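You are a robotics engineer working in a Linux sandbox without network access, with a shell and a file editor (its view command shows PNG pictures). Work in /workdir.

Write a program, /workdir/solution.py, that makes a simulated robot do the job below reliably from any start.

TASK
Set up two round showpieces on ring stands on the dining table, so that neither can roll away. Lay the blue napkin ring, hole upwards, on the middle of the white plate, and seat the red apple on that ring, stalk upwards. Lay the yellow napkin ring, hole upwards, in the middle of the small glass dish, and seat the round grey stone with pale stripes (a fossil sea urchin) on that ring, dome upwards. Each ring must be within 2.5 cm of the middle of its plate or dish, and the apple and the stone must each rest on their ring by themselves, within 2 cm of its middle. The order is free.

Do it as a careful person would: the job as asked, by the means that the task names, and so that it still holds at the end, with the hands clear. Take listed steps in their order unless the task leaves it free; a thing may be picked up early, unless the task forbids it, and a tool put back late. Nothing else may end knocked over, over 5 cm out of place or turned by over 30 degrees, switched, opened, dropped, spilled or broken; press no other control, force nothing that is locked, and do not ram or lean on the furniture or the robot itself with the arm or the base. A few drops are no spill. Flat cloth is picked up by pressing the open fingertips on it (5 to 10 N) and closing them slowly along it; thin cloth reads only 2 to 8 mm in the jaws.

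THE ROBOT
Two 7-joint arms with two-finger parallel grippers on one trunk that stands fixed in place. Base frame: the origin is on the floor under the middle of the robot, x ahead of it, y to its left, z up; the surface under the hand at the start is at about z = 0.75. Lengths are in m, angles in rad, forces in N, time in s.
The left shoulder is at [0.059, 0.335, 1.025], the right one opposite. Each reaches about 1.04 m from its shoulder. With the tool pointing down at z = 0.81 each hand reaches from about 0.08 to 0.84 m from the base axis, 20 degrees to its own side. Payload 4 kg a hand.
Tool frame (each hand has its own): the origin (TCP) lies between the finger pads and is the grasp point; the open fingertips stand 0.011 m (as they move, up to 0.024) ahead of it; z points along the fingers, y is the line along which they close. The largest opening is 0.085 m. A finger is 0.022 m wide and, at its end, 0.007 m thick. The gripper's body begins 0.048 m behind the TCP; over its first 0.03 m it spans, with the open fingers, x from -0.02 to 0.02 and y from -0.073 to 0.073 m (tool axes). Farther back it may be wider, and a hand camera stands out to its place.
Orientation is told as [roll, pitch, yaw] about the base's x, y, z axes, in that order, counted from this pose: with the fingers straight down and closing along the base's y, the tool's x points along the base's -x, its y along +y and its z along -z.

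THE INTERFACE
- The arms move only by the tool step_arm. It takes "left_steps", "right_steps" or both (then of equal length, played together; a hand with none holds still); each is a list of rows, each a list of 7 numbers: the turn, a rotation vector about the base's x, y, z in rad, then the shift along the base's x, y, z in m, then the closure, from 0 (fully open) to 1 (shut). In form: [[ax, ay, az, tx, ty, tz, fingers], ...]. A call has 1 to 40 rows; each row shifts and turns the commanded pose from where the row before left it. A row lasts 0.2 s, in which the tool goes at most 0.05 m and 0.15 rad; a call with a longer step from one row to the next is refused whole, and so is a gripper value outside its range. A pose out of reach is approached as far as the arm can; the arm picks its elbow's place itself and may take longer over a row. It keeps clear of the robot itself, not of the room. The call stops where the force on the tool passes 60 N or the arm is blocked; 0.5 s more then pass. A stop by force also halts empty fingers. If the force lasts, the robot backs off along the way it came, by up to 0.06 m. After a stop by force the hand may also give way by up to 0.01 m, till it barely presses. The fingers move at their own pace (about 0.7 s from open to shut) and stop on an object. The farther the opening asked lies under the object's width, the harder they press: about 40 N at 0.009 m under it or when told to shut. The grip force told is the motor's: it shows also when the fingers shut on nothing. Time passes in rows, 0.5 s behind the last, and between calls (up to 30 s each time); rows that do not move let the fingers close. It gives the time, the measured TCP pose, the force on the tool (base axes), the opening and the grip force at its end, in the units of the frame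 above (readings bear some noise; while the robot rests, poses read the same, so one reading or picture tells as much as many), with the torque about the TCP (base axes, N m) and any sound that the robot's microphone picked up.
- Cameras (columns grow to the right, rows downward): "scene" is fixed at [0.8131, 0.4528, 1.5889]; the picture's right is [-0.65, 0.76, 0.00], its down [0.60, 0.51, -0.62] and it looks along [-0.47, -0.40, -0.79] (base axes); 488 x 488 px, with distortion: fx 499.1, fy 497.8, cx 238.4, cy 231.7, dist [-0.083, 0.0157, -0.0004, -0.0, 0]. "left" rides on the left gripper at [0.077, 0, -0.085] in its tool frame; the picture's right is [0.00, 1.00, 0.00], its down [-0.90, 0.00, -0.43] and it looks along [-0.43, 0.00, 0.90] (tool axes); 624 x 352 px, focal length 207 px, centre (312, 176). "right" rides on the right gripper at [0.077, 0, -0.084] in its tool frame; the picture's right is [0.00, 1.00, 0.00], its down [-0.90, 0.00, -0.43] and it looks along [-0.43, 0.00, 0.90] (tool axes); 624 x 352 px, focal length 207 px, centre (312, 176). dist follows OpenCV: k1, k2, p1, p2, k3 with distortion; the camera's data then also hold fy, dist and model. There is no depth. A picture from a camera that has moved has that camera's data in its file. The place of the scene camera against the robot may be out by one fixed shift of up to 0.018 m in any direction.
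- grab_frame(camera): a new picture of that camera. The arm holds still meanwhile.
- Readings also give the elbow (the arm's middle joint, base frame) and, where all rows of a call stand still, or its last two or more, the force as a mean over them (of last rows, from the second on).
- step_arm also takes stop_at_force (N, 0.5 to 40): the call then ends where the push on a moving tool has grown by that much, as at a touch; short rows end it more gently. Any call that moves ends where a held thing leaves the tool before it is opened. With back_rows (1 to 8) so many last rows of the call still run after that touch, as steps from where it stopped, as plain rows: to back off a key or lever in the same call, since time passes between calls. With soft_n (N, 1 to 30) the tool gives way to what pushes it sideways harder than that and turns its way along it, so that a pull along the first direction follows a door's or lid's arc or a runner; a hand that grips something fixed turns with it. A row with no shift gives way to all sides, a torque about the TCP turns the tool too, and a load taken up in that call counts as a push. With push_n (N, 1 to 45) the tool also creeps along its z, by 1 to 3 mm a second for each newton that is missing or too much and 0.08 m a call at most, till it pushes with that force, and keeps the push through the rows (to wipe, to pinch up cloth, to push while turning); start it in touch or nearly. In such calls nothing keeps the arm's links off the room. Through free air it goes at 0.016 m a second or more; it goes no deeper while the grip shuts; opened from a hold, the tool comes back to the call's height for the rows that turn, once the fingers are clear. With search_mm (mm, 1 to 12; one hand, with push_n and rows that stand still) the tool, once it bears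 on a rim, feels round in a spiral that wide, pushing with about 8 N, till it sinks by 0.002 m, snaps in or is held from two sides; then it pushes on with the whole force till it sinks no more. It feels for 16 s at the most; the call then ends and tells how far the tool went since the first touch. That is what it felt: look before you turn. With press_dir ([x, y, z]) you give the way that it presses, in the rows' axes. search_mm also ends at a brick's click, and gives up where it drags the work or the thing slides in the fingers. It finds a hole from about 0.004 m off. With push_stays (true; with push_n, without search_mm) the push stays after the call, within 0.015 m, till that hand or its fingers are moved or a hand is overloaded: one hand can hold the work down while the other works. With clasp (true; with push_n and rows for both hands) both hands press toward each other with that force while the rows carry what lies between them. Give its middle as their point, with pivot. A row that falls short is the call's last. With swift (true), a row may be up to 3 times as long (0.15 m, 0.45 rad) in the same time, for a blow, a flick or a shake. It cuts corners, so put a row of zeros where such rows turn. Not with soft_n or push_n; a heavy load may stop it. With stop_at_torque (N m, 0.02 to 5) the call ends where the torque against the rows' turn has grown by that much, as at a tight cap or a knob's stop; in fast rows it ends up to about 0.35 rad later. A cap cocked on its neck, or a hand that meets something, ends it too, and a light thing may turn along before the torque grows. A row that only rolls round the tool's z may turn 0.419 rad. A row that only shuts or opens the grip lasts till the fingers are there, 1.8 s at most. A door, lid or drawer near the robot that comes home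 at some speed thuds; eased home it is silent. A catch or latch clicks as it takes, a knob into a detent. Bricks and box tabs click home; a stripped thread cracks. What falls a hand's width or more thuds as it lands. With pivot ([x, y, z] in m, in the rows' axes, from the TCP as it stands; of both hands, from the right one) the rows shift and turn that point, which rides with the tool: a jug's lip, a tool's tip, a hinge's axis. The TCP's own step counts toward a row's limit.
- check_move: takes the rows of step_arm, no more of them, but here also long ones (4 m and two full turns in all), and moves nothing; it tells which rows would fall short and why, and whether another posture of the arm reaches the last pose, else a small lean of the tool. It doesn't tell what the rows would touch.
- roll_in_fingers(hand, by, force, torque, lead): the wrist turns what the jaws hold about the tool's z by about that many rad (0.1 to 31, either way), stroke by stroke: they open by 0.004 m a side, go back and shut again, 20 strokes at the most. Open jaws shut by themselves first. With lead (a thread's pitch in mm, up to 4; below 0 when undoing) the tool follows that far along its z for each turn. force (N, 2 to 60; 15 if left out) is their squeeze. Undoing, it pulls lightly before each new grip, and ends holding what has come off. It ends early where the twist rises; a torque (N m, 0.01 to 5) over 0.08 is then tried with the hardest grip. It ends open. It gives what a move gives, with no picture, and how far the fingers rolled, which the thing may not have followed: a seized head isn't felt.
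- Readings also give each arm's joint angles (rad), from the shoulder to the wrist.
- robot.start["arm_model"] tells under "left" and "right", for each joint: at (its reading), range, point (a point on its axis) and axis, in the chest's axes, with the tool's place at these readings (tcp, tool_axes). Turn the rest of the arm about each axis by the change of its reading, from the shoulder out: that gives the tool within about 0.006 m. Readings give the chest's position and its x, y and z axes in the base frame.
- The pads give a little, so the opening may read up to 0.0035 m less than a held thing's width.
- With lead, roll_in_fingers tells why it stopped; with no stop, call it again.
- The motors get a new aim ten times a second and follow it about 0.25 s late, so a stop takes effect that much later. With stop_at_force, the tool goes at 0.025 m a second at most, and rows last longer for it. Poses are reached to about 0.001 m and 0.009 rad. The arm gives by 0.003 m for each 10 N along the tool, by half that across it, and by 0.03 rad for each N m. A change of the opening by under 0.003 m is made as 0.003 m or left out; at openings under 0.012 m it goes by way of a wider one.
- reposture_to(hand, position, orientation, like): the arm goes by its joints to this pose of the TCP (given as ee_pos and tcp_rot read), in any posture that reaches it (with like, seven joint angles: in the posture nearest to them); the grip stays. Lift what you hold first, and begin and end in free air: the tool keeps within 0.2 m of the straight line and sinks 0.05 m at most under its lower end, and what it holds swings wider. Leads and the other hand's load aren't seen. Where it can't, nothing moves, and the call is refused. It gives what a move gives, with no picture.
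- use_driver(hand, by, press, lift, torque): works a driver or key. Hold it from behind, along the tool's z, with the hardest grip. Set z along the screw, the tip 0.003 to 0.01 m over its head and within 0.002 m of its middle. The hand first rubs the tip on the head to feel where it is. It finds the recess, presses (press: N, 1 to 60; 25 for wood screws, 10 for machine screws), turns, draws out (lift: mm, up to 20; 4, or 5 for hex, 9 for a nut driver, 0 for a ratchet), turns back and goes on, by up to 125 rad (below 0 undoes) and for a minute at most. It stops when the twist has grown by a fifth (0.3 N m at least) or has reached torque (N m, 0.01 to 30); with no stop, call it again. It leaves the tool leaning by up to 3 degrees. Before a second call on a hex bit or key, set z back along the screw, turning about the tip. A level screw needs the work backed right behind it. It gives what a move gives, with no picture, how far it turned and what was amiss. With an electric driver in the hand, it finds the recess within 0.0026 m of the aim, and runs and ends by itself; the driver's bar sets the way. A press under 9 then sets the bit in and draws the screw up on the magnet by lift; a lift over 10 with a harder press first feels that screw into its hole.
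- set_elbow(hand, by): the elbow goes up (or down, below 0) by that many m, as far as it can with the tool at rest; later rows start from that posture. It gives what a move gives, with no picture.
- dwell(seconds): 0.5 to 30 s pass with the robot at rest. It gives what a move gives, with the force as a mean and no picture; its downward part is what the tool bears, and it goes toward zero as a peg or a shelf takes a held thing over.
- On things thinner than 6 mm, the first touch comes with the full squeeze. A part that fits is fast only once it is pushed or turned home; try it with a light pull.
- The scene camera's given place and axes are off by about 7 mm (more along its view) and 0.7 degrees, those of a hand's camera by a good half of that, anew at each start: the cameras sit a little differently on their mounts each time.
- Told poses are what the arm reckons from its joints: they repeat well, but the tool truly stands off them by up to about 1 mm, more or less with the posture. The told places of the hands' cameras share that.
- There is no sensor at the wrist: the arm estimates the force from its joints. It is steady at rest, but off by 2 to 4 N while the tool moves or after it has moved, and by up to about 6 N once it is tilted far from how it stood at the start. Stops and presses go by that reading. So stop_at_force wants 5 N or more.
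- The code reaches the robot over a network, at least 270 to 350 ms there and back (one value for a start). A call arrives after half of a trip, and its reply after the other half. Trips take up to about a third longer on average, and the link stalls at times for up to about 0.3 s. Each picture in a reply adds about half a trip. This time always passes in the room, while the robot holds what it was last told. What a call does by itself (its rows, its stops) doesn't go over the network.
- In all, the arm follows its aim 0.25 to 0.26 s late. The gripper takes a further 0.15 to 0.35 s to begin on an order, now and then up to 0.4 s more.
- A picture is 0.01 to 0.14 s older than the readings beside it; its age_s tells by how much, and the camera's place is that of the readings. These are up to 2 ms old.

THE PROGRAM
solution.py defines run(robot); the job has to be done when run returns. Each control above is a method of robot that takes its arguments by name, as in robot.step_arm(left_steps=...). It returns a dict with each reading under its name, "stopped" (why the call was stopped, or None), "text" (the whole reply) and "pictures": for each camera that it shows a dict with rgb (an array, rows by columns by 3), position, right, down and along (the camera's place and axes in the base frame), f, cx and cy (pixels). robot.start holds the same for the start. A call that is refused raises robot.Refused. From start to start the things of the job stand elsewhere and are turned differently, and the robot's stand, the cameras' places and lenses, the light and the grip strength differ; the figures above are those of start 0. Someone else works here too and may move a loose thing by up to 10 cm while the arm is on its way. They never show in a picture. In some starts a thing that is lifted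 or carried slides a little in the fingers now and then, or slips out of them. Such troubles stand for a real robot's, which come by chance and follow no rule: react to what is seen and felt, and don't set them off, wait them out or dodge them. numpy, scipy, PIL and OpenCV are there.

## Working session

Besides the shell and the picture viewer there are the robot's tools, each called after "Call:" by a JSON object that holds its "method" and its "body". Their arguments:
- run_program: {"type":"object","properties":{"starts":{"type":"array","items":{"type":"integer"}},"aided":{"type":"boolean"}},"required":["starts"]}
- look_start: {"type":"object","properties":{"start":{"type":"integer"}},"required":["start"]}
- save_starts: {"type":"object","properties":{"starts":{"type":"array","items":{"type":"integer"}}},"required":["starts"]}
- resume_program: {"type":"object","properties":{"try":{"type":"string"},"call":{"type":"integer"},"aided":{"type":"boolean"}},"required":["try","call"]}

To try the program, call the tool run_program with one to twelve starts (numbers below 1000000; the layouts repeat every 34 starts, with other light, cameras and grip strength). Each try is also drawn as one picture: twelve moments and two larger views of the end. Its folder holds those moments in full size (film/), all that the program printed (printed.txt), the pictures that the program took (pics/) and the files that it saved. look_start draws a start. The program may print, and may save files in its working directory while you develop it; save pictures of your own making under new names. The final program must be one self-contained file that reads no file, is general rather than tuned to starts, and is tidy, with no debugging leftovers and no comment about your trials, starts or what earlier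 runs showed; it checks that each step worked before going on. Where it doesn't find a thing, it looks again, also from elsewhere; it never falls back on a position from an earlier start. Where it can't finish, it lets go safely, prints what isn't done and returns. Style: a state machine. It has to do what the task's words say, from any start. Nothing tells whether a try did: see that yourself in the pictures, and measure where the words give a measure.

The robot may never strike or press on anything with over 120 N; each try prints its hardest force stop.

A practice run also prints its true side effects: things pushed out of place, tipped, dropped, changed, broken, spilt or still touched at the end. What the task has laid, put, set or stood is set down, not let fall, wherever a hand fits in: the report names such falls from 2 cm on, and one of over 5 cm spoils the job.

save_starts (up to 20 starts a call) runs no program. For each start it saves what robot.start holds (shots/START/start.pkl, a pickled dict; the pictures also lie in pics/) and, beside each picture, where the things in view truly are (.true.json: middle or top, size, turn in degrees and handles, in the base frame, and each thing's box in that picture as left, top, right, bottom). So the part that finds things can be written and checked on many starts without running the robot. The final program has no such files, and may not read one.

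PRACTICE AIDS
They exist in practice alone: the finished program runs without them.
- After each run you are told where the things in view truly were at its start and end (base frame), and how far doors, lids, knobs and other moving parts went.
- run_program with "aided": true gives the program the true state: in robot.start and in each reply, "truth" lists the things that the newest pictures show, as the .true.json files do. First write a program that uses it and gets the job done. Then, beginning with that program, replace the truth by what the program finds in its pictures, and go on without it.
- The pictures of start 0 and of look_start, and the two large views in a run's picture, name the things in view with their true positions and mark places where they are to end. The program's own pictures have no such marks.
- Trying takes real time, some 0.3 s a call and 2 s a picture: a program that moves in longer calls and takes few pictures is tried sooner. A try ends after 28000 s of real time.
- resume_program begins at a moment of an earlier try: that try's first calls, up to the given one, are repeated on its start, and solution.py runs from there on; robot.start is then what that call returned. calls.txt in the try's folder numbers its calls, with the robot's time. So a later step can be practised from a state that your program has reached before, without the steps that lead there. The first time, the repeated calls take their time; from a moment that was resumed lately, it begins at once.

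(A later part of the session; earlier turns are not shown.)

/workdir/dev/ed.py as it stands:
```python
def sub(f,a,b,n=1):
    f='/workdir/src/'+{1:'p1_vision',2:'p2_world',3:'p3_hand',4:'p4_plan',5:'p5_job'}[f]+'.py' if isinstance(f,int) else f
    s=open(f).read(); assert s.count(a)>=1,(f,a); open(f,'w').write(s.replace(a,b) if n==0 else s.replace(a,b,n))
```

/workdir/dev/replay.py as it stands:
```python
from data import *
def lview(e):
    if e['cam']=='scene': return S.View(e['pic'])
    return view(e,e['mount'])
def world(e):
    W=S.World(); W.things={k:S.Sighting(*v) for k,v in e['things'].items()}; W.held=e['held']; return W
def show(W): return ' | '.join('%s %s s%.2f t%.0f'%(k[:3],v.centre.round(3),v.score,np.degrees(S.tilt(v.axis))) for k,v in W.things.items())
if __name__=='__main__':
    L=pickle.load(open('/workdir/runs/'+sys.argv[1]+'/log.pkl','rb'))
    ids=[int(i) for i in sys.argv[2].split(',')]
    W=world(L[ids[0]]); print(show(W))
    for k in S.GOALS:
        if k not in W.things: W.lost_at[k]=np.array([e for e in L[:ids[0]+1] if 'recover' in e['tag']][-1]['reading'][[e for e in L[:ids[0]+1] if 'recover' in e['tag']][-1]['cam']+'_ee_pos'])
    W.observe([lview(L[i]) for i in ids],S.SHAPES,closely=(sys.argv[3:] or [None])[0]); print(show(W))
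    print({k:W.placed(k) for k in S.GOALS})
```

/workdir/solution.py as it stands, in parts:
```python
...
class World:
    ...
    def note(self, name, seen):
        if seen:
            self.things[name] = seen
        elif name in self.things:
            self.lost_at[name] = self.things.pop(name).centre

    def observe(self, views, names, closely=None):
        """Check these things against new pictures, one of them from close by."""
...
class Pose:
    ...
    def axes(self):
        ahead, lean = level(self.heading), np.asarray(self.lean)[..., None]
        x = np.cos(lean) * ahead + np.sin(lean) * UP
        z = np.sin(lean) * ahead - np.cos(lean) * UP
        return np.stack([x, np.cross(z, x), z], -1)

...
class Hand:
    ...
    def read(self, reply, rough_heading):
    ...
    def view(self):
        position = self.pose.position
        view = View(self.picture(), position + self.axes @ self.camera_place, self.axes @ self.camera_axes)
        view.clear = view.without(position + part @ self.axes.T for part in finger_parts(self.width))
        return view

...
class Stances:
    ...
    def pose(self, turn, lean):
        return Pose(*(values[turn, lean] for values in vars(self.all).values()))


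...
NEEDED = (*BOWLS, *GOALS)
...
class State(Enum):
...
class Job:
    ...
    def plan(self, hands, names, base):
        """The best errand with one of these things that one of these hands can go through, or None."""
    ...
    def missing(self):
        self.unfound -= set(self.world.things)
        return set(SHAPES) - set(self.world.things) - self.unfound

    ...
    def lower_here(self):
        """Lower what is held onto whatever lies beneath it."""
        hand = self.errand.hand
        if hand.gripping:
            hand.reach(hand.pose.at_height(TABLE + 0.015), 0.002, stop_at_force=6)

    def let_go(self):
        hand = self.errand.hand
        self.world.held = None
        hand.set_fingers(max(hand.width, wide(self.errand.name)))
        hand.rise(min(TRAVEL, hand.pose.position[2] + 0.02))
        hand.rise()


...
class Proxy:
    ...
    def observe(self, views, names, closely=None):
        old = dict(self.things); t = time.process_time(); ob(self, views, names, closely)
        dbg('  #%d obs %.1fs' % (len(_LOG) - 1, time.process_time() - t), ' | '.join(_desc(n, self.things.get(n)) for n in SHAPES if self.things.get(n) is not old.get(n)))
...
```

```bash
cd /workdir; cat src/p1_vision.py; cat dev/hookdrop.py dev/tail.py dev/summ.py dev/mk.py
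```

```text
"""Seat an apple and a fossil sea urchin on napkin rings, on a plate and in a dish.

Every thing on the table is a solid of revolution that is found by fitting its
outline to a picture. A state machine picks the next errand from what was last
seen, carries it out with one hand, and looks again before it goes on.
"""
from collections import Counter
from dataclasses import dataclass, replace
from enum import Enum, auto

import cv2
import numpy as np
from scipy.spatial.transform import Rotation

UP = np.array([0.0, 0.0, 1.0])
TABLE = 0.75
CELL = 0.002
# The area that is searched, as points at the table's height; columns run along x and rows along y.
CELLS = np.dstack(np.meshgrid(np.arange(0.22, 1.0, CELL), np.arange(-0.7, 0.7, CELL), TABLE))


# ---------------------------------------------------------------- geometry

def mm(*values):
    return np.array(values, float) / 1000


def unit(v):
    return v / np.maximum(np.linalg.norm(v, axis=-1, keepdims=True), 1e-9)


def level(heading):
    return np.stack([np.cos(heading), np.sin(heading), np.zeros_like(heading)], -1)


def turns(count):
    return np.linspace(0, 2 * np.pi, count, endpoint=False)


def lattice(*axes):
    return np.stack(np.meshgrid(*axes, indexing="ij"), -1).reshape(-1, len(axes))


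def ramp(value, low, high):
    return np.clip((value - low) / (high - low), 0, 1)


def gap(a, b):
    """Distance between two points as seen from above."""
    return np.linalg.norm((a - b)[..., :2], axis=-1)


def tilt(axis):
    return np.arccos(np.clip(axis[..., 2], -1, 1))


def cone(axis, degrees, count):
    """Directions at these angles from an axis."""
    angles = np.radians(degrees)
    return lathe(np.column_stack([np.sin(angles), np.cos(angles)]), axis, count)


def lathe(profile, axis=UP, count=60):
    """Points of a (radius, height) profile turned about an axis."""
    first = unit(np.cross(axis, [0.6, 0.8, 0.01]))
    spokes = level(turns(count))[:, :2] @ np.array([first, np.cross(axis, first)])
    return (profile[:, :1, None] * spokes + profile[:, 1:, None] * axis).reshape(-1, 3)


# ---------------------------------------------------------------- the things

@dataclass(frozen=True, eq=False)
class Shape:
    """A solid of revolution, as (radius, height) pairs about its middle."""
    kind: str
    colour: str
    body: np.ndarray
    circles: tuple = ()     # further edges that show from above
    waist: float = 0.0      # height at which it is gripped
    bite: float = 0.006     # how far the fingertips reach beyond the waist
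    least: float = 0.52     # the score from which it counts as found

    @property
    def radius(self):
        return self.body[:, 0].max()

    @property
    def half_height(self):
        return -self.body[:, 1].min()


RING = mm((21.2, -13), (22.7, -9), (23.5, -3), (23.5, 3), (22.7, 9), (21.2, 13))
RING_HOLE = (mm((16.5, 13)),)
APPLE = mm((20, -32.5), (29.5, -28), (34.5, -17), (37, -4), (37, 4), (34.5, 17), (29, 28), (20, 32.5))
STONE = mm((17.8, -13.5), (21.1, -7), (18, 3), (14, 8), (8.5, 12), (3.5, 14))
STONE_STRIPED = mm((20, -2), (18.8, 1.5), (17.5, 4.5), (14.5, 8), (11, 11), (8, 12.5))
STONE_BASE = mm((3, -13.5), (7, -13.5), (10.5, -13.5), (13.5, -13.5))
SHAPES = {
    "plate": Shape("vessel", "pale", mm((55, -11), (116, 9)), (mm((108, 8)),)),
    "dish": Shape("vessel", "pale", mm((28, -16), (60, 16))),
    "mug": Shape("vessel", "pale", mm((42, -50), (43, 50)), (mm((43, 50)),), least=0.46),
    "apple": Shape("piece", "red", APPLE, waist=0.0035, bite=0.012),
    "stone": Shape("piece", "striped", STONE, waist=-0.007),
    "blue ring": Shape("ring", "blue", RING, RING_HOLE),
    "yellow ring": Shape("ring", "yellow", RING, RING_HOLE),
    "white ring": Shape("ring", "pale", RING, RING_HOLE),
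}
# Inner surfaces, as (radius, height over the table) pairs.
BOWLS = {"plate": mm((55, 5), (80, 15), (116, 22)), "dish": mm((32, 4), (60, 32))}
HANDLE = mm((56, 32), (64, 32), (72, 30), (78, 20), (78, 5), (78, -10), (75, -24), (66, -30), (56, -30))
FRONT_TO_BACK = ("mug", "apple", "stone", "blue ring", "yellow ring", "white ring", "dish", "plate")
# What goes onto what. The apple has left the dish before the yellow ring is laid there.
GOALS = {"blue ring": "plate", "apple": "blue ring", "yellow ring": "dish", "stone": "yellow ring"}
UPRIGHT = 0.3           # a smaller tilt counts as none
CENTRED = 0.012         # a smaller offset counts as in the middle


@dataclass(frozen=True, eq=False)
class Sighting:
    centre: np.ndarray
    axis: np.ndarray
    score: float = 0.0
    distance: float = 0.0   # from the camera that saw it
    checked: bool = False   # the axis has been seen, not just assumed

    @property
    def tipped(self):
        return tilt(self.axis) > UPRIGHT


# ---------------------------------------------------------------- pictures

def sample(image, pixels):
    """Values of an image at sub-pixel places; zero outside it."""
    where = np.asarray(pixels, np.float32).reshape(-1, pixels.shape[-2], 2)
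    values = cv2.remap(image, where, None, cv2.INTER_LINEAR)
    return values.reshape(pixels.shape[:-1] + image.shape[2:])


def slopes(tones):
    """Edge power in an image, as a vector at twice the edge normal's angle."""
    gx = cv2.Scharr(tones, cv2.CV_32F, 1, 0, scale=1 / 32)
    gy = cv2.Scharr(tones, cv2.CV_32F, 0, 1, scale=1 / 32)
    return cv2.merge([(gx * gx - gy * gy).sum(2), 2 * (gx * gy).sum(2)])


class View:
    """One picture with its camera, its edges and its colour classes."""

    def __init__(self, picture, position=None, axes=None):
        self.exact = position is not None   # the camera's place has been calibrated
        self.position = picture["position"] if position is None else position
        self.axes = self.told_axes(picture) if axes is None else axes
        self.lens = np.array([[picture["f"], 0, picture["cx"] - 0.5],
                              [0, picture.get("fy", picture["f"]), picture["cy"] - 0.5],
                              [0, 0, 1]])
        rgb = np.ascontiguousarray(picture["rgb"])
        if "dist" in picture:
            rgb = cv2.undistort(rgb, self.lens, np.array(picture["dist"], float))
        smooth = cv2.GaussianBlur(rgb.astype(np.float32), (0, 0), 0.7)

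        r, g, b = cv2.split(smooth)
        mean = (r + g + b) / 3 + 20
        self.shade = np.log(g + b + 20)
        self.redness = np.log(r + 10)
        self.colours = {
            "red": ramp((r - 2 * g + b) / mean, 0.35, 0.7),
            "yellow": ramp(1.5 * g - 0.5 * r - b, 25, 50),
            "blue": ramp((b - r) / mean, -0.15, 0.05),
            "pale": np.log(b + 20) / 0.4,
            "striped": self.shade,
        }
        self.vivid = np.max([self.colours[colour] for colour in ("red", "yellow", "blue")], 0)

        r, g, b = cv2.split(16 * np.sqrt(smooth))
        self.tones = cv2.merge([(r + g + b) / 3, 1.2 * (r - g), 0.7 * (r + g) - 1.4 * b])
        self.slopes = slopes(self.tones)

        self.clear = np.zeros(rgb.shape[:2], np.float32)    # 1 where nothing is in the way
        self.clear[2:-2, 2:-2] = 1

    @staticmethod
    def told_axes(picture):
        columns = np.column_stack([picture["right"], picture["down"], picture["along"]])
        return Rotation.from_matrix(columns).as_matrix()

    def project(self, points):
        q = (points - self.position) @ (self.axes @ self.lens.T)
        return np.clip(q[..., :2] / np.maximum(q[..., 2:], 1e-3), -1e4, 1e4)

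    def edge(self, pixels, normals):
        """How well an edge with these normals shows at the pixels, from 0 to 1."""
        u, v = normals.T
        found = sample(self.slopes, pixels)
        power = found[..., 0] * (u * u - v * v) + found[..., 1] * 2 * u * v
        strength = np.sqrt(np.maximum(power, 0))
        return strength / (strength + 10)

    def contour(self, offsets, centre, count):
        """Evenly spread points of a solid's outline, and their outward normals in the picture."""
        pixels = self.project(centre + offsets)
        hull = cv2.convexHull(pixels.astype(np.float32), returnPoints=False).ravel()
        hull = np.append(hull, hull[0])
        run = np.append(0, np.cumsum(np.linalg.norm(np.diff(pixels[hull], axis=0), axis=1)))
        stops = np.linspace(0, run[-1], count, endpoint=False)
        points = np.column_stack([np.interp(stops, run, part) for part in offsets[hull].T])
        pixels = self.project(centre + points)
        along = unit(np.roll(pixels, -1, 0) - np.roll(pixels, 1, 0))
        return points, along[:, ::-1] * [1, -1]

    def without(self, solids):
        """The mask of clear pixels with the outlines of these point sets taken out."""
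        clear = self.clear.copy()
        for points in solids:
            if np.all((points - self.position) @ self.axes[:, 2] > 0.005):
                hull = cv2.convexHull(np.round(self.project(points)).astype(np.int32))
                cv2.fillConvexPoly(clear, hull, 0)
                cv2.polylines(clear, [hull], True, 0, 3)
        return clear

    def even(self):
        """Which cells of the area show a surface without edges."""
        tones = cv2.GaussianBlur(self.from_above(self.tones, TABLE), (0, 0), 1)
        return (np.linalg.norm(slopes(tones), axis=2) < 30) & (self.from_above(self.clear, TABLE) > 0.5)

    def from_above(self, image, height):
        """The image laid on a level plane, with one pixel for each cell."""
        corner = np.append(CELLS[0, 0, :2], height) - self.position
        warp = self.lens @ self.axes.T @ np.column_stack([[CELL, 0, 0], [0, CELL, 0], corner])
        return cv2.warpPerspective(image, warp, CELLS.shape[1::-1], flags=cv2.INTER_LINEAR | cv2.WARP_INVERSE_MAP)


class Finder:
    """Looks for one thing in one view."""

    def __init__(self, view, name, clear):
        self.view, self.name, self.clear = view, name, clear
        self.shape = SHAPES[name]
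        self.colour = view.colours[self.shape.colour]

    def showing(self, centre, axis=UP):
        """The share of the thing's outline that is in plain view."""
        if (centre - self.view.position) @ self.view.axes[:, 2] < 0.05:
            return 0.0
        points, _ = self.view.contour(lathe(self.shape.body, axis), centre, 48)
        return sample(self.clear, self.view.project(centre + points)).mean()

    def mean(self, values, pixels):
        """The mean over the pixels in view; less where under half of them are."""
        weight = sample(self.clear, pixels)
        return (values * weight).sum(-1) / np.maximum(weight.sum(-1), 0.5 * weight.shape[-1])

    def scores(self, centres, axis):
        """How well the thing would explain the picture at each of these neighbouring places."""
        view, middle = self.view, centres.mean(0)
        edges = []
        for profile in (*self.shape.circles, self.shape.body):
            points, normals = view.contour(lathe(profile, axis), middle, 56)
            pixels = view.project(centres[:, None] + points)
            edges.append(self.mean(view.edge(pixels, normals), pixels))
        size = view.lens[0, 0] * self.shape.radius / np.linalg.norm(middle - view.position)
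        step = normals * max(1.5, 0.12 * size)
        if self.shape.colour == "striped":
            grey = ramp(self.mean(sample(view.vivid, pixels - step), pixels), 0.6, 0.2)
            look = grey * (self.stripes(centres, axis) + self.flat_base(centres, axis))
        else:
            contrast = sample(self.colour, pixels - step) - sample(self.colour, pixels + step)
            look = self.mean(np.clip(contrast, -1, 1), pixels)
        return np.sqrt(np.mean(edges, 0) * np.maximum(look, 0.01))

    def stripes(self, centres, axis):
        """How clearly five pale stripes run down the stone's dome, where that faces the camera."""
        points = lathe(STONE_STRIPED, axis)
        facing = ramp(unit(points - self.shape.waist * axis) @ unit(self.view.position - centres.mean(0)), 0.1, 0.5)
        pixels = self.view.project(centres[:, None] + points)
        shade = sample(self.view.shade, pixels).reshape(len(centres), -1, 60)
        rise = shade - np.maximum(np.roll(shade, 4, -1), np.roll(shade, -4, -1))
        rise = np.tanh(rise / 0.08).reshape(len(centres), -1) * sample(self.clear, pixels) * facing
        return (rise.reshape(len(centres), -1, 12).sum(1) / (facing.reshape(-1, 12).sum(0) + 2)).max(-1)

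    def flat_base(self, centres, axis):
        """How clearly the stone's base shows as an even disc, if it faces the camera."""
        view = self.view
        facing = ramp(axis @ unit(centres.mean(0) - view.position), 0.2, 0.9)
        if not facing:
            return 0.0
        points, normals = view.contour(lathe(self.shape.body[:1], axis), centres.mean(0), 40)
        border = view.project(centres[:, None] + points)
        disc = view.project(centres[:, None] + lathe(STONE_BASE, axis, 24))
        rough = np.sqrt(np.linalg.norm(sample(view.slopes, disc), axis=-1).mean(-1))
        plain = ramp(rough, 9, 2) * (1 - sample(view.vivid, disc).mean(-1))
        return 0.9 * facing * plain * self.mean(view.edge(border, normals), border)

    def fit(self, centre, axis, span, depth=0.0, pull=0.0):
        """The best place within `span` sideways and `depth` along the line of sight.

        With `pull`, a place loses that much score for each metre that it lies off the given one.
        """
        given, ray = centre, unit(centre - self.view.position)
        moves = np.array([[span, 0, 0], [0, span, 0], depth * ray])
        for count in (11, 5, 5):
            steps = np.linspace(-1, 1, count)
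            centres = centre + lattice(steps, steps, np.linspace(-1, 1, 5) if depth else [0]) @ moves
            scores = self.scores(centres, axis) - pull * np.linalg.norm(centres - given, axis=1)
            centre = centres[np.argmax(scores)]
            moves *= np.array([2 / (count - 1), 2 / (count - 1), 0.5])[:, None]
        return Sighting(centre, axis, scores.max(), np.linalg.norm(centre - self.view.position))

    def stalk(self, seen):
        """The way an apple's stalk points, if one of its ends faces the camera, and how squarely it does."""
        facing = unit(self.view.position - seen.centre)
        axes = cone(facing, np.arange(0, 45, 3), 48)
        discs = lathe(mm((2.5, 0), (7, 0), (15, 0)), facing, 16)
        pixels = self.view.project(seen.centre + 0.022 * axes[:, None] + discs)
        core, hollow, skin = sample(self.view.redness, pixels).reshape(len(axes), 3, -1).transpose(1, 0, 2)
        dip = (np.percentile(skin, 25, axis=1) - (core + hollow).mean(1) / 2) * sample(self.clear, pixels).min(1)
        best = np.argmax(dip)
        if dip[best] < 0.16:
            return None, 0.0
        # The hollow round the stalk is wider and darker than the calyx, but only a square look shows that.
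        squareness, sign = axes[best] @ facing, dip[best] + skin[best].mean() - hollow[best].mean() - 0.56
        if squareness < np.cos(0.5) and seen.checked:
            sign = axes[best] @ seen.axis
        return np.copysign(1, sign) * axes[best], squareness

    def handle(self, centre):
        """How clearly a handle stands out from the mug near this place, on each side."""
        centre = self.fit(centre, UP, 0.005 if self.view.exact else 0.03).centre
        pixels = self.view.project(centre + lathe(HANDLE)).reshape(len(HANDLE), -1, 2)
        pale = sample(self.colour, pixels)
        rise = np.clip(pale - np.maximum(np.roll(pale, 4, 1), np.roll(pale, -4, 1)), -1, 1)
        return (rise * sample(self.view.without([centre + lathe(self.shape.body)]), pixels)).mean(0)

    def candidates(self, fell_at=None):
        """Likely places: rims of pale things, patches of a strong colour, the hub of the stone's stripes.

        A stone that fell may hide its stripes, and is sought as a round patch of edges near that place.
        """
        view, shape = self.view, self.shape
        striped = shape.colour == "striped" and fell_at is None
        rim, rise = shape.body[-1] if striped or shape.colour == "pale" else (shape.radius, 0.005)
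        height = TABLE + shape.half_height + rise
        clear = view.from_above(self.clear, height)
        if shape.colour == "striped":
            clear *= 1 - view.from_above(cv2.dilate(view.vivid, np.ones((3, 3))), height)
        reach = int(shape.radius / CELL) + 8
        y, x = np.mgrid[-reach:reach + 1, -reach:reach + 1] * CELL
        radius, angle = np.hypot(x, y), np.arctan2(y, x)

        def match(layer, weight, wave=1):
            return cv2.filter2D(layer * clear, -1, weight * wave / weight.sum())

        def patch(layer):
            return match(layer, radius < rim) - match(layer, radius > rim + 0.005)

        if striped:
            lines = cv2.morphologyEx(view.from_above(view.shade, height), cv2.MORPH_TOPHAT, np.ones((5, 5)))
            lines, band = ramp(lines, 0.03, 0.2), (radius > rim) & (radius < 0.75 * shape.radius)
            response = np.hypot(match(lines, band, np.cos(5 * angle)), match(lines, band, np.sin(5 * angle)))
        elif shape.colour in ("pale", "striped"):
            found = slopes(view.from_above(view.tones, height))
            strength = np.sqrt(np.linalg.norm(found, axis=2)) + 1e-3
            straight, slanted = np.moveaxis(found, 2, 0) / (strength * (strength + 10))
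            band = np.exp(-((radius - rim) / 0.003) ** 2)
            response = match(straight, band, np.cos(2 * angle)) + match(slanted, band, np.sin(2 * angle))
            if fell_at is not None:
                response += patch(strength / (strength + 10))
                response *= gap(CELLS, fell_at) < 0.15
        else:
            response = patch(view.from_above(self.colour, height))
        peaks = (response >= cv2.dilate(response, np.ones((11, 11)))) & (response > 0.03)
        best = np.argsort(-response[peaks])[:12 if striped else 6]
        return CELLS[peaks][best] + shape.half_height * UP


def meet(finders, centre, axis, span):
    """Fit a thing in each view, and put it where the lines of sight to these fits meet."""
    fits = [finder.fit(centre, axis, span, 0.008) for finder in finders]
    rays = [unit(seen.centre - finder.view.position) for seen, finder in zip(fits, finders)]
    weights = [(seen.score ** 2 + 1e-6) * (1.01 * np.eye(3) - np.outer(ray, ray)) for seen, ray in zip(fits, rays)]
    centre = np.linalg.solve(sum(weights), sum(weight @ seen.centre for weight, seen in zip(weights, fits)))
    return Sighting(centre, axis, np.mean([seen.score for seen in fits]), min(seen.distance for seen in fits))


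def best_axis(finders, centre, axes, span):
    """The best sighting near a place with one of these axes."""
    steps = np.linspace(-span, span, 9)
    around = centre + lattice(steps, steps, [0])
    likely = sorted(axes, key=lambda axis: -sum(finder.scores(around, axis).max() for finder in finders))
    return max((meet(finders, centre, axis, span) for axis in likely[:8]), key=lambda seen: seen.score)


def orient(finders, seen):
    """The sighting with the axis that the views agree on; upright unless another is clearly better."""
    name, upright = finders[0].name, meet(finders, seen.centre, UP, 0.008)
    if name == "apple":
        best = replace(upright, axis=seen.axis, checked=seen.checked)
        stalk, _ = max((finder.stalk(best) for finder in finders), key=lambda found: found[1])
        axes = [stalk] if stalk is not None else [axis for axis in level(turns(32)) if axis @ seen.axis > -0.05]
        best = best_axis(finders, upright.centre, axes, 0.006)
        return best if best.tipped else upright
    tilts = np.arange(22.5, 181 if name == "stone" else 91, 22.5)
    axes = np.vstack([cone(UP, [angle], int(1 + 16 * np.sin(np.radians(angle)))) for angle in tilts])
    best = best_axis(finders, seen.centre, axes, 0.012)
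    for spread in (10, 5):
        best = best_axis(finders, best.centre, [best.axis, *cone(best.axis, [spread], 8)], 0.004)
    if name != "stone":
        best = replace(best, axis=np.copysign(1, best.axis[2]) * best.axis)
    return best if best.tipped and best.score > upright.score + 0.03 else upright

def setup(j):
    rng = np.random.default_rng(int(j.robot.start['pictures']['scene']['rgb'].sum()) % 100000)
    budget = dict(BUDGET); plan = {}
    def hook(h, k):
        e = j.errand; rows = [list(r) for r in k[h + '_steps']]
        if not e or not e.hand.gripping or _J['state'] != 'carry' or budget.get(e.name, 0) <= 0 or not e.base: return k
        lateral = np.linalg.norm(np.sum(rows, 0)[3:5])
        if lateral < 0.02 or (lateral > 0.07 and rng.random() < 0.2): return k
        budget[e.name] -= 1
        i = int(rng.integers(max(0, len(rows) - 7), max(1, len(rows) - 2))); rows = rows[:i + 3]
        for r in rows[i:]: r[6] = max(0.0, 1 - (2 * SHAPES[e.name].radius + 0.006) / OPEN)
        rows.append([0] * 6 + [rows[-1][6]])
        dbg('PRINT FORCED DROP', e.name, np.round(e.hand.pose.position + np.sum(rows[:i + 2], 0)[3:6], 3))
        return {h + '_steps': rows}
    _J['hook'] = hook
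BUDGET = {'blue ring': 0, 'apple': 2, 'yellow ring': 0, 'stone': 2}


# ======================= development wrapper =======================
import builtins, pickle, time, traceback
_OUT = open('out.txt', 'w'); _LOG = []; _J = {}
def dbg(*a): builtins.print(*a, file=_OUT, flush=True)
def print(*a): builtins.print(*a); dbg('PRINT', *a)
np.set_printoptions(suppress=True, precision=4, linewidth=250)
class Proxy:
    def __init__(s, r):
        s.r = r; s.start = r.start; s.Refused = r.Refused; s.reading = {k: v for k, v in r.start.items() if k != 'pictures'}; s.checks = 0
        for c in ('scene', 'left', 'right'): _LOG.append(dict(tag='start', cam=c, pic=r.start['pictures'][c], reading=s.reading, truth=r.start.get('truth'), things={}))
    def step_arm(s, **k):
        h = 'left' if 'left_steps' in k else 'right'
        if 'hook' in _J: k = _J['hook'](h, k)
        r = s.reading = s.r.step_arm(**k); rows = np.array(k[h + '_steps']); p = _J['job'].hands[h == 'right'].pose.position
        dbg('   %5.1f %s n%d' % (r['time_s'], h[0], len(rows)), np.array(r[h + '_ee_pos']), 'err', np.round(1000 * (r[h + '_ee_pos'] - p - rows[:, 3:6].sum(0)), 1), 'F', r[h + '_contact_force'], 'w', r[h + '_gripper_width'], r[h + '_gripper_force'], (r['stopped'] or '')[:110], *[l[:150] for l in r['text'].split('\n') if not l.startswith(('time', 'left', 'right', 'chest', 'stopped'))])
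        return r
    def reposture_to(s, **k):
        j0 = s.reading[k['hand'] + '_joint angles']; r = s.reading = s.r.reposture_to(**k); dbg('PRINT reposture', k['hand'], j0, r[k['hand'] + '_joint angles'], r['stopped']); return r
    def check_move(s, **k):
        r = s.r.check_move(**k)
        if 'would fall short' in r['text']: dbg('   check:', r['text'][:120].replace('\n', ' '))
        return r
    def grab_frame(s, camera):
        r = s.r.grab_frame(camera=camera); j = _J['job']
        _LOG.append(dict(tag='%d %s %s' % (len(_LOG), _J['state'], j.errand.name.split()[0] if j.errand else ''), cam=camera, pic=r['pictures'][camera], reading=s.reading, truth=r.get('truth'),
                         things={k: (v.centre, v.axis, v.score, v.distance, v.checked) for k, v in j.world.things.items()}, held=j.world.held, mount={h.name: (h.camera_place.copy(), h.camera_axes) for h in j.hands}))
        return r
_TN = {'apple': 'apple', 'stone': 'fossil sea urchin', 'dish': 'glass dish', 'plate': 'dinner plate', 'mug': 'chequered mug'}
def _desc(n, v):
    if v is None: return n + ':GONE'
    t = [t for e in _LOG[-3:][::-1] for t in e['truth'] or [] if t['name'] == _TN.get(n, 'napkin ring') and (e is _LOG[-1] or _J['state'] in ('survey', 'review', 'search'))]
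    t = min(t, key=lambda t: np.linalg.norm(t['centre'] - v.centre), default=None)
    return '%s:%s s%.2f t%.0f' % (n.split()[0], np.round(v.centre, 3), v.score, np.degrees(tilt(v.axis))) + (' e%s/%s' % (np.round(1000 * (v.centre - t['centre'])).astype(int), t['tilt']) if t and n != 'mug' else '')
def _wrap():
    for st in State:
        n = st.name.lower()
        if hasattr(Job, n):
            def f(self, _f=getattr(Job, n), _n=n):
                _J['state'] = _n; dbg(_n.upper()); r = _f(self)
                if _n == 'choose' and r is State.APPROACH:
                    e = self.errand; dbg('  plan', e.name, '->', e.base or e.spot, e.hand.name, 'pick', np.degrees([e.pick.heading, e.pick.lean]).round(), 'place', np.degrees([e.place.heading, e.place.lean]).round())
                return r
            setattr(Job, n, f)
    ob = World.observe
    def observe(self, views, names, closely=None):
        old = dict(self.things); t = time.process_time(); ob(self, views, names, closely)
        dbg('  #%d obs %.1fs' % (len(_LOG) - 1, time.process_time() - t), ' | '.join(_desc(n, self.things.get(n)) for n in SHAPES if self.things.get(n) is not old.get(n)))
    World.observe = observe
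    ins = World.inspect
    def inspect(self, views, name):
        t = time.process_time(); ins(self, views, name); s = self.things.get(name)
        dbg('PRINT  #%d inspected n%d %.1fs' % (len(_LOG) - 1, len(views), time.process_time() - t), _desc(name, s), s and np.round(s.axis, 2))
    World.inspect = inspect
    li = Job.look_in_hand
    def look_in_hand(self, view):
        r = li(self, view); dbg('  #%d in hand' % (len(_LOG) - 1), np.round(self.errand.offset * 1000, 1), _desc(self.errand.name, self.world.things[self.errand.name])); return r
    Job.look_in_hand = look_in_hand
_wrap()
def run(robot):
    _J['state'] = ''; j = _J['job'] = Job(Proxy(robot))
    if 'setup' in globals(): setup(j)
    try: j.run()
    except Exception: print(traceback.format_exc())
    finally: pickle.dump(_LOG, open('log.pkl', 'wb'))
import sys,glob,re,pickle,numpy as np
for d in sorted(glob.glob('/workdir/runs/%s_start*'%sys.argv[1]),key=lambda d:int(d.split('start')[-1])):
    t=open(d+'/out.txt').read().split('\n')
    plans=[re.sub(r'\s+',' ',l[7:]).replace(' ring','').replace('pick ','').replace('place ','').replace('.','') for l in t if l.startswith('  plan')]
    F=[np.linalg.norm(eval(m)) for l in t for m in re.findall(r' F (\[.*?\])',l)]
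    print(d.split('/')[-1],'checks',sum('check:' in l for l in t),'maxF %.0f'%max(F),'done',sum(l.startswith('PRINT Done') for l in t))
    print('    ',' | '.join(plans))
    for l in t:
        if l.startswith('PRINT') and not l.startswith('PRINT Done') or l=='SEARCH': print('    !',l[:150])
import glob,sys,types
def source(): return ''.join(open(f).read() for f in sorted(glob.glob('/workdir/src/p*.py')))
def module():
    m=types.ModuleType('sol'); sys.modules['sol']=m; exec(compile(source(),'sol','exec'),m.__dict__); return m
if __name__=='__main__':
    open('/workdir/solution.py','w').write(source()+''.join(open('/workdir/dev/%s.py'%t).read() for t in sys.argv[1:]))
```

```bash
cd /workdir; cat dev/ed.py; cp -r src /tmp/src_v14; cat > /tmp/e1.py <<'EOF'
import sys; sys.path.insert(0,'/workdir/dev')
from ed import sub
sub(5,'''        """Plan the first step that is still to do."""
        if self.missing():
''','''        """Plan the first step that is still to do."""
        self.errand = None
        if self.missing():
''')
sub(5,'''        errand.offset = hand.axes.T @ (seen.centre - hand.pose.position)
        errand.axis = hand.axes.T @ seen.axis
''','''        errand.source = seen.centre
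        errand.offset = hand.axes.T @ (seen.centre - hand.pose.position)
        errand.axis = hand.axes.T @ seen.axis
''')
sub(5,'''        """Set aside what is still held; with empty fingers, back off and look again."""
        errand = self.errand
        if errand is None:
            return State.SURVEY
        if errand.hand.gripping:
            aside = errand.base and self.plan([errand.hand], [errand.name], None)
            if not aside:
                self.lower_here()
                return State.RELEASE
            errand.base, errand.spot, errand.place, errand.passes = None, aside.spot, aside.place, 0
            return State.CARRY
        self.failed.append(errand)
        self.world.things.pop(errand.name, None)
        self.world.lost_at[errand.name] = errand.hand.pose.position
        self.let_go()
        self.world.observe([errand.hand.view()], NEEDED)
        return State.CHOOSE
''','''        """Put back what is still held; with empty fingers, back off and look for the thing afresh."""
        errand, world = self.errand, self.world
        if errand is None:
            return State.SURVEY
        self.failed.append(errand)
        if errand.hand.gripping and errand.place is not errand.pick:
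            self.errand = replace(errand, base=None, spot=errand.source, place=errand.pick, passes=0)
            return State.CARRY
        if errand.hand.gripping:
            self.lower_here()
            return State.RELEASE
        world.note(errand.name, None)
        if world.held:
            world.lost_at[errand.name] = errand.hand.pose.position
        self.let_go()
        world.observe([errand.hand.view()], NEEDED)
        return State.CHOOSE
''')
sub(5,'# errands that ended with empty fingers','# errands that did not work out')
sub(4,'''    offset: np.ndarray = None   # the thing's middle and axis in the tool frame, once it is held
''','''    source: np.ndarray = None   # where the thing stood, once it is held
    offset: np.ndarray = None   # its middle and axis in the tool frame
''')
EOF
python3 /tmp/e1.py && python3 dev/mk.py tail hookdrop && python3 -c "import ast;ast.parse(open('solution.py').read())"
```

```text
def sub(f,a,b,n=1):
    f='/workdir/src/'+{1:'p1_vision',2:'p2_world',3:'p3_hand',4:'p4_plan',5:'p5_job'}[f]+'.py' if isinstance(f,int) else f
    s=open(f).read(); assert s.count(a)>=1,(f,a); open(f,'w').write(s.replace(a,b) if n==0 else s.replace(a,b,n))
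```

Call:
{"method": "run_program", "body": {"starts": [13,14,15,16], "aided": true}}

```text
start 13: the program ran to its end; ended at 887 s after 470 calls; force stops 0; side effects: urchin fossil tipped; picture: runs/014_start13/film.png
truly, at the start (base frame, m): napkin ring middle [0.5, -0.3, 0.763], turned 90.0 degrees; table plate top [0.505, -0.01, 0.755], turned 90.0 degrees; apple middle [0.69, 0.13, 0.787], turned 90.0 degrees; napkin ring middle [0.538, 0.323, 0.763], turned 117.0 degrees; table dish top [0.69, 0.13, 0.754], turned 90.0 degrees; fossil sea urchin middle [0.72, -0.02, 0.763], turned 90.0 degrees; glass dish middle [0.69, 0.13, 0.766], turned 90.0 degrees; dinner plate middle [0.505, -0.01, 0.761], turned 90.0 degrees; chequered mug middle [0.606, -0.177, 0.8], turned -70.0 degrees; napkin ring middle [0.65, -0.35, 0.763], turned 90.0 degrees
truly, at the end (base frame, m): napkin ring middle [0.506, -0.01, 0.768], turned 92.0 degrees; table plate top [0.505, -0.01, 0.755], turned 90.0 degrees; apple middle [0.505, -0.008, 0.814], turned 20.0 degrees; napkin ring middle [0.78, 0.02, 0.763], turned 48.0 degrees; table dish top [0.689, 0.152, 0.754], turned 91.0 degrees; fossil sea urchin middle [0.698, 0.164, 0.767], turned -18.0 degrees; chequered mug middle [0.606, -0.177, 0.8], turned -70.0 degrees; napkin ring middle [0.65, -0.35, 0.763], turned 90.0 degrees; glass dish middle [0.689, 0.152, 0.766], turned 91.0 degrees; dinner plate middle [0.505, -0.01, 0.761], turned 90.0 degrees
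CARRY: nothing is left between the fingers
CARRY: nothing is left between the fingers
CARRY: nothing is left between the fingers
GRASP: the stone does not show between the fingers
CARRY: the stone does not show between the fingers
SET_DOWN: nothing bears the stone
CARRY: nothing is left between the fingers
Done: the blue ring stands on the plate.
Done: the apple stands on the blue ring.
Not done: the yellow ring does not stand as it should on the dish.
Not done: the stone does not stand as it should on the yellow ring.

start 14: the program ran to its end; ended at 541 s after 314 calls; force stops 0; side effects: none; picture: runs/014_start14/film.png
truly, at the start (base frame, m): napkin ring middle [0.45, -0.3, 0.763], turned 90.0 degrees; table plate top [0.455, -0.01, 0.755], turned 90.0 degrees; apple middle [0.64, 0.13, 0.787], turned 90.0 degrees; napkin ring middle [0.39, 0.287, 0.763], turned 49.0 degrees; table dish top [0.64, 0.13, 0.754], turned 90.0 degrees; fossil sea urchin middle [0.67, -0.02, 0.763], turned 90.0 degrees; chequered mug middle [0.556, -0.177, 0.8], turned -70.0 degrees; glass dish middle [0.64, 0.13, 0.766], turned 90.0 degrees; napkin ring middle [0.6, -0.35, 0.763], turned 90.0 degrees; dinner plate middle [0.455, -0.01, 0.761], turned 90.0 degrees
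truly, at the end (base frame, m): napkin ring middle [0.457, -0.009, 0.768], turned 107.0 degrees; table plate top [0.455, -0.01, 0.755], turned 90.0 degrees; apple middle [0.454, -0.008, 0.814], turned 98.0 degrees; napkin ring middle [0.644, 0.141, 0.767], turned 40.0 degrees; table dish top [0.64, 0.13, 0.754], turned 90.0 degrees; fossil sea urchin middle [0.644, 0.139, 0.793], turned -1.0 degrees; chequered mug middle [0.556, -0.177, 0.8], turned -70.0 degrees; napkin ring middle [0.6, -0.35, 0.763], turned 90.0 degrees; glass dish middle [0.64, 0.13, 0.766], turned 90.0 degrees; dinner plate middle [0.455, -0.01, 0.761], turned 90.0 degrees
CARRY: nothing is left between the fingers
CARRY: nothing is left between the fingers
CARRY: nothing is left between the fingers
CARRY: nothing is left between the fingers
CARRY: nothing is left between the fingers
Done: the blue ring stands on the plate.
Done: the apple stands on the blue ring.
Done: the yellow ring stands on the dish.
Done: the stone stands on the yellow ring.

start 15: the program ran to its end; ended at 179 s after 113 calls; force stops 0; side effects: none; picture: runs/014_start15/film.png
truly, at the start (base frame, m): napkin ring middle [0.45, -0.3, 0.763], turned 90.0 degrees; table plate top [0.455, -0.01, 0.755], turned 90.0 degrees; apple middle [0.64, 0.13, 0.787], turned 90.0 degrees; napkin ring middle [0.502, 0.26, 0.763], turned -41.0 degrees; table dish top [0.64, 0.13, 0.754], turned 90.0 degrees; fossil sea urchin middle [0.67, -0.02, 0.763], turned 90.0 degrees; chequered mug middle [0.556, -0.177, 0.8], turned -70.0 degrees; napkin ring middle [0.6, -0.35, 0.763], turned 90.0 degrees; glass dish middle [0.64, 0.13, 0.766], turned 90.0 degrees; dinner plate middle [0.455, -0.01,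 0.761], turned 90.0 degrees
truly, at the end (base frame, m): napkin ring middle [0.455, -0.009, 0.768], turned 129.0 degrees; table plate top [0.455, -0.01, 0.755], turned 90.0 degrees; apple middle [0.452, -0.006, 0.814], turned 33.0 degrees; napkin ring middle [0.641, 0.129, 0.767], turned -42.0 degrees; table dish top [0.641, 0.13, 0.754], turned 90.0 degrees; fossil sea urchin middle [0.641, 0.132, 0.793], turned 131.0 degrees; chequered mug middle [0.556, -0.177, 0.8], turned -70.0 degrees; napkin ring middle [0.6, -0.35, 0.763], turned 90.0 degrees; glass dish middle [0.641, 0.13, 0.766], turned 90.0 degrees; dinner plate middle [0.455, -0.01, 0.761], turned 90.0 degrees
CARRY: nothing is left between the fingers
Done: the blue ring stands on the plate.
Done: the apple stands on the blue ring.
Done: the yellow ring stands on the dish.
Done: the stone stands on the yellow ring.

start 16: the program ran to its end; ended at 411 s after 260 calls; force stops 0; side effects: none; picture: runs/014_start16/film.png
truly, at the start (base frame, m): napkin ring middle [0.45, -0.3, 0.763], turned 90.0 degrees; table plate top [0.455, -0.01, 0.755], turned 90.0 degrees; apple middle [0.64, 0.13, 0.787], turned 90.0 degrees; napkin ring middle [0.41, 0.321, 0.763], turned -140.0 degrees; table dish top [0.64, 0.13, 0.754], turned 90.0 degrees; fossil sea urchin middle [0.67, -0.02, 0.763], turned 90.0 degrees; chequered mug middle [0.556, -0.177, 0.8], turned -70.0 degrees; glass dish middle [0.64, 0.13, 0.766], turned 90.0 degrees; napkin ring middle [0.6, -0.35, 0.763], turned 90.0 degrees; dinner plate middle [0.455, -0.01, 0.761], turned 90.0 degrees
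truly, at the end (base frame, m): napkin ring middle [0.456, -0.01, 0.768], turned -173.0 degrees; table plate top [0.455, -0.01, 0.755], turned 90.0 degrees; apple middle [0.457, -0.009, 0.814], turned 84.0 degrees; napkin ring middle [0.642, 0.13, 0.767], turned -158.0 degrees; table dish top [0.64, 0.13, 0.754], turned 90.0 degrees; fossil sea urchin middle [0.641, 0.131, 0.793], turned -3.0 degrees; chequered mug middle [0.556, -0.177, 0.8], turned -70.0 degrees; napkin ring middle [0.6, -0.35, 0.763], turned 90.0 degrees; glass dish middle [0.64, 0.13, 0.766], turned 90.0 degrees; dinner plate middle [0.455, -0.01, 0.761], turned 90.0 degrees
CARRY: nothing is left between the fingers
CARRY: nothing is left between the fingers
CARRY: nothing is left between the fingers
CARRY: nothing is left between the fingers
Done: the blue ring stands on the plate.
Done: the apple stands on the blue ring.
Done: the yellow ring stands on the dish.
Done: the stone stands on the yellow ring.
```

```bash
cd /workdir; python3 dev/summ.py 014 | cut -c1-900; cat dev/trace.py dev/crops.py
```

```text
014_start13 checks 23 maxF 5 done 2
     blue -> plate right [ 5 10] [36 10] | blue -> plate right [-6 10] [36 10] | apple -> blue left [-30 0] [-38 0] | apple -> [05 022 075] left [14 10] [-15 10] | blue -> plate right [59 0] [36 0] | apple -> blue left [-3 10] [-38 10] | yellow -> dish left [-1 0] [-18 0] | stone -> yellow left [-28 15] [-18 15] | stone -> yellow left [-3 15] [-18 15] | yellow -> [078 002 075] right [73 25] [26 25] | stone -> [ 074 -006 075] left [27 0] [-30 20] | stone -> [ 074 -006 075] right [-1 25] [22 10] | stone -> [ 074 -006 075] left [-32 -5] [-30 55] | stone -> [ 074 -006 075] left [-33 0] [-30 55] | stone -> [058 022 075] left [-44 30] [-12 -5] | stone -> [ 074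 -018 075] right [38 35] [-95 -30] | stone -> [07805 002 0763 ] left [-135 -35] [-24 55] | stone -> [07805 002 0763 ] left [-135 -35] [-24 55] | stone -> [07805 002 0763 ] left [-135 -35] [-24 55] | stone -> [07805 002 0763 ] left [-123 -
    ! PRINT FORCED DROP apple [0.538 0.014 0.835]
    ! PRINT CARRY: nothing is left between the fingers
    ! PRINT FORCED DROP stone [0.703 0.055 0.82 ]
    ! PRINT CARRY: nothing is left between the fingers
    ! PRINT FORCED DROP stone [0.69  0.112 0.82 ]
    ! PRINT CARRY: nothing is left between the fingers
    ! PRINT  #63 inspected n4 5.8s stone:[0.69  0.099 0.779] s0.58 t41 e[0 0 3]/44 [-0.03  0.65  0.76]
    ! PRINT  #74 inspected n4 5.3s stone:[0.691 0.098 0.779] s0.58 t41 e[ 1 -1  3]/44 [-0.03  0.65  0.76]
    ! PRINT GRASP: the stone does not show between the fingers
    ! PRINT  #83 inspected n4 6.4s stone:GONE None
    ! SEARCH
    ! PRINT  #90 inspected n4 4.7s stone:[0.694 0.108 0.778] s0.56 t43 e[ 1 -1  2]/45 [-0.34  0.59  0.73]
    ! PRINT CARRY: the stone does not show between the fingers
    ! PRINT SET_DOWN: nothing bears the stone
    ! PRINT  #101 inspected n4 4.7s stone:[0.685 0.102 0.776] s0.50 t116 e[ -1 -11   0]/49 [ 0.79 -0.43 -0.44]
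    ! PRINT  #108 inspected n4 5.0s stone:[0.685 0.1   0.775] s0.50 t110 e[  0 -13  -1]/47 [ 0.76 -0.56 -0.33]
    ! PRINT  #115 inspected n4 4.6s stone:[0.684 0.112 0.779] s0.56 t45 e[0 0 3]/48 [-0.09  0.7   0.71]
    ! SEARCH
    ! PRINT reposture left [0.991, 0.328, 1.108, 1.906, -0.485, 0.684, 0.344] [0.185, 0.213, 0.061, 1.874, 0.07, 0.625, -0.175] None
    ! PRINT  #125 inspected n4 4.6s stone:[0.703 0.162 0.771] s0.58 t138 e[ 1 -1  2]/138 [-0.59 -0.32 -0.74]
    ! PRINT CARRY: nothing is left between the fingers
    ! PRINT  #134 inspected n4 5.3s stone:[0.696 0.164 0.773] s0.44 t154 e[-2  0  6]/173 [-0.44 -0.05 -0.9 ]
    ! PRINT  #139 inspected n4 5.7s stone:[0.697 0.163 0.771] s0.44 t164 e[-1 -1  4]/173 [-0.25 -0.13 -0.96]
    ! SEARCH
    ! PRINT  #148 inspected n4 7.6s stone:[0.698 0.162 0.77 ] s0.44 t165 e[ 0 -2  3]/173 [-0.14 -0.23 -0.96]
    ! SEARCH
    ! PRINT reposture left [0.75, 0.25, 0.775, 1.89, -0.281, 0.651, 0.154] [0.187, 0.215, 0.061, 1.874, 0.073, 0.623, -0.18] None
    ! PRINT  #156 inspected n4 7.8s stone:[0.699 0.162 0.771] s0.42 t166 e[ 1 -2  4]/173 [ 0.04 -0.24 -0.97]
    ! PRINT Not done: the yellow ring does not stand as it should on the dish.
    ! PRINT Not done: the stone does not stand as it should on the yellow ring.
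014_start14 checks 0 maxF 4 done 4
     blue -> plate right [ 5 10] [39 10] | apple -> blue left [-43 5] [-41 5] | apple -> [ 046 -026 075] right [39 10] [11 10] | apple -> [ 046 -026 075] right [ 51 -15] [11 25] | blue -> plate right [ 51 -10] [ 39 -10] | apple -> blue right [11 10] [40 10] | yellow -> dish left [-7 0] [-19 0] | stone -> yellow left [-30 15] [-19 15] | stone -> yellow left [-54 15] [-19 15] | stone -> yellow left [-7 15] [-19 15] | stone -> [07 026 075] left [-94 -20] [-7 55] | yellow -> dish left [-102 -5] [-19 0] | stone -> yellow left [18 15] [-18 15] | yellow -> dish left [-102 -10] [-19 0] | stone -> yellow left [44 15] [-19 15]
    ! PRINT FORCED DROP apple [0.473 0.003 0.835]
    ! PRINT CARRY: nothing is left between the fingers
    ! SEARCH
    ! PRINT  #30 inspected n5 0.1s apple:[0.479 0.006 0.797] s0.78 t41 e[1 0 0]/38 [0.38 0.54 0.75]
    ! PRINT reposture left [2.323, -0.412, 1.916, 1.901, 0.759, 0.785, -0.766] [0.25, 0.211, 0.138, 1.878, 0.035, 0.62, -0.145] None
    ! PRINT CARRY: nothing is left between the fingers
    ! PRINT FORCED DROP stone [0.65  0.043 0.822]
    ! PRINT CARRY: nothing is left between the fingers
    ! PRINT FORCED DROP stone [0.638 0.115 0.821]
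    ! PRINT CARRY: nothing is left between the fingers
    ! PRINT  #78 inspected n5 7.5s stone:GONE None
    ! SEARCH
    ! PRINT  #86 inspected n5 5.3s stone:[0.639 0.106 0.777] s0.59 t78 e[1 2 1]/73 [-0.14 -0.97  0.2 ]
    ! PRINT reposture left [1.026, 0.349, 1.169, 1.904, -0.536, 0.705, 0.393] [0.22, 0.211, 0.103, 1.876, 0.054, 0.621, -0.162] None
    ! PRINT  #98 inspected n5 1.8s yellow:[0.644 0.144 0.766] s0.73 t0 e[ 1  2 -1]/0 [0. 0. 1.]
    ! PRINT CARRY: nothing is left between the fingers
014_start15 checks 0 maxF 3 done 4
     blue -> plate right [ 6 10] [40 10] | blue -> plate right [-3 10] [40 10] | blue -> plate right [-8 10] [40 10] | apple -> blue left [17 -5] [-41 -5] | yellow -> dish left [-9 0] [-19 0] | stone -> yellow left [-30 15] [-19 15] | stone -> yellow left [-56 15] [-19 15]
    ! PRINT CARRY: nothing is left between the fingers
014_start16 checks 1 maxF 4 done 4
     blue -> plate right [ 5 10] [39 10] | apple -> blue left [-43 5] [-41 5] | apple -> [046 022 075] left [-12 10] [-16 10] | blue -> plate right [ 28 -10] [ 39 -10] | apple -> blue left [-16 10] [-41 10] | apple -> [046 022 075] left [-73 10] [-16 10] | blue -> plate left [-79 15] [-41 15] | apple -> blue left [ 8 10] [-41 10] | yellow -> dish left [-2 0] [-19 0] | stone -> yellow left [-30 15] [-19 15] | stone -> [ 07 -002 075] left [ 78 -35] [-29 55] | stone -> yellow left [-4 15] [-19 15] | stone -> yellow left [-52 15] [-19 15]
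    ! PRINT FORCED DROP apple [0.486 0.013 0.835]
    ! PRINT CARRY: nothing is left between the fingers
    ! PRINT FORCED DROP apple [0.457 0.03  0.836]
    ! PRINT CARRY: nothing is left between the fingers
    ! PRINT FORCED DROP stone [0.65  0.076 0.82 ]
    ! PRINT CARRY: nothing is left between the fingers
    ! PRINT  #75 inspected n4 6.0s stone:[ 0.648 -0.001  0.766] s0.68 t135 e[-1  1  1]/138 [ 0.17  0.69 -0.7 ]
    ! PRINT FORCED DROP stone [0.663 0.058 0.82 ]
    ! PRINT CARRY: nothing is left between the fingers
import sys,re
d,pat=sys.argv[1],sys.argv[2]; n=int(sys.argv[3]) if len(sys.argv)>3 else 60; key=sys.argv[4] if len(sys.argv)>4 else None
t=open('/workdir/runs/%s/out.txt'%d).read().split('\n')
i=next(i for i,l in enumerate(t) if re.search(pat,l)); out=[]
for l in t[i:]:
    if l.startswith('   ') and ('stopped' not in l or 'check' in l) or l.isupper() and ' ' not in l and l not in('SEARCH','REVIEW'): continue
    if key and ' obs ' in l:
        parts=re.split(r' \| |(?<=\ds) ',l); l=parts[0]+' '+' | '.join(p for p in parts[1:] if re.match(key,p))
    out.append(re.sub(r' +',' ',l)[:170])
print('\n'.join(out[:n]))
from replay import *
# usage: run ids name
L=pickle.load(open('/workdir/runs/'+sys.argv[1]+'/log.pkl','rb')); name=sys.argv[3]
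TN={'apple':'apple','stone':'fossil sea urchin'}
ims=[]
for i in map(int,sys.argv[2].split(',')):
    e=L[i]; v=lview(e); ts=[t for t in e['truth'] if t['name']==TN.get(name,'napkin ring')]
    ref=e['things'].get(name,(v.position,))[0]
    t=min(ts,key=lambda t:np.linalg.norm(t['centre']-ref)); c=np.array(t['centre'])
    u=v.project(c); half=S.SHAPES[name].radius*1.7*v.lens[0,0]/((c-v.position)@v.axes[:,2]); k=150/half
    M=np.array([[k,0,150-k*u[0]],[0,k,150-k*u[1]]]); im=cv2.warpAffine(e['pic']['rgb'][...,::-1],M,(300,300),flags=cv2.INTER_CUBIC)
    nx=L[min(i+1,len(L)-1)]['things'].get(name)
    if nx and len(sys.argv)>4:
        p,_=v.contour(S.lathe(S.SHAPES[name].body,nx[1]),nx[0],40)
        for q in v.project(nx[0]+p): cv2.circle(im,tuple(int(a) for a in M@[*q,1]),1,(0,255,0),-1)
        q=v.project(nx[0]+nx[1]*S.SHAPES[name].body[-1,1]); cv2.circle(im,tuple(int(a) for a in M@[*q,1]),3,(255,255,0),1)
    cv2.putText(im,'%d t%s'%(i,t['tilt']),(5,20),0,0.6,(0,255,255),2); ims.append(im)
cv2.imwrite('/workdir/dev/m1.png',grid(ims,min(5,len(ims))))
```

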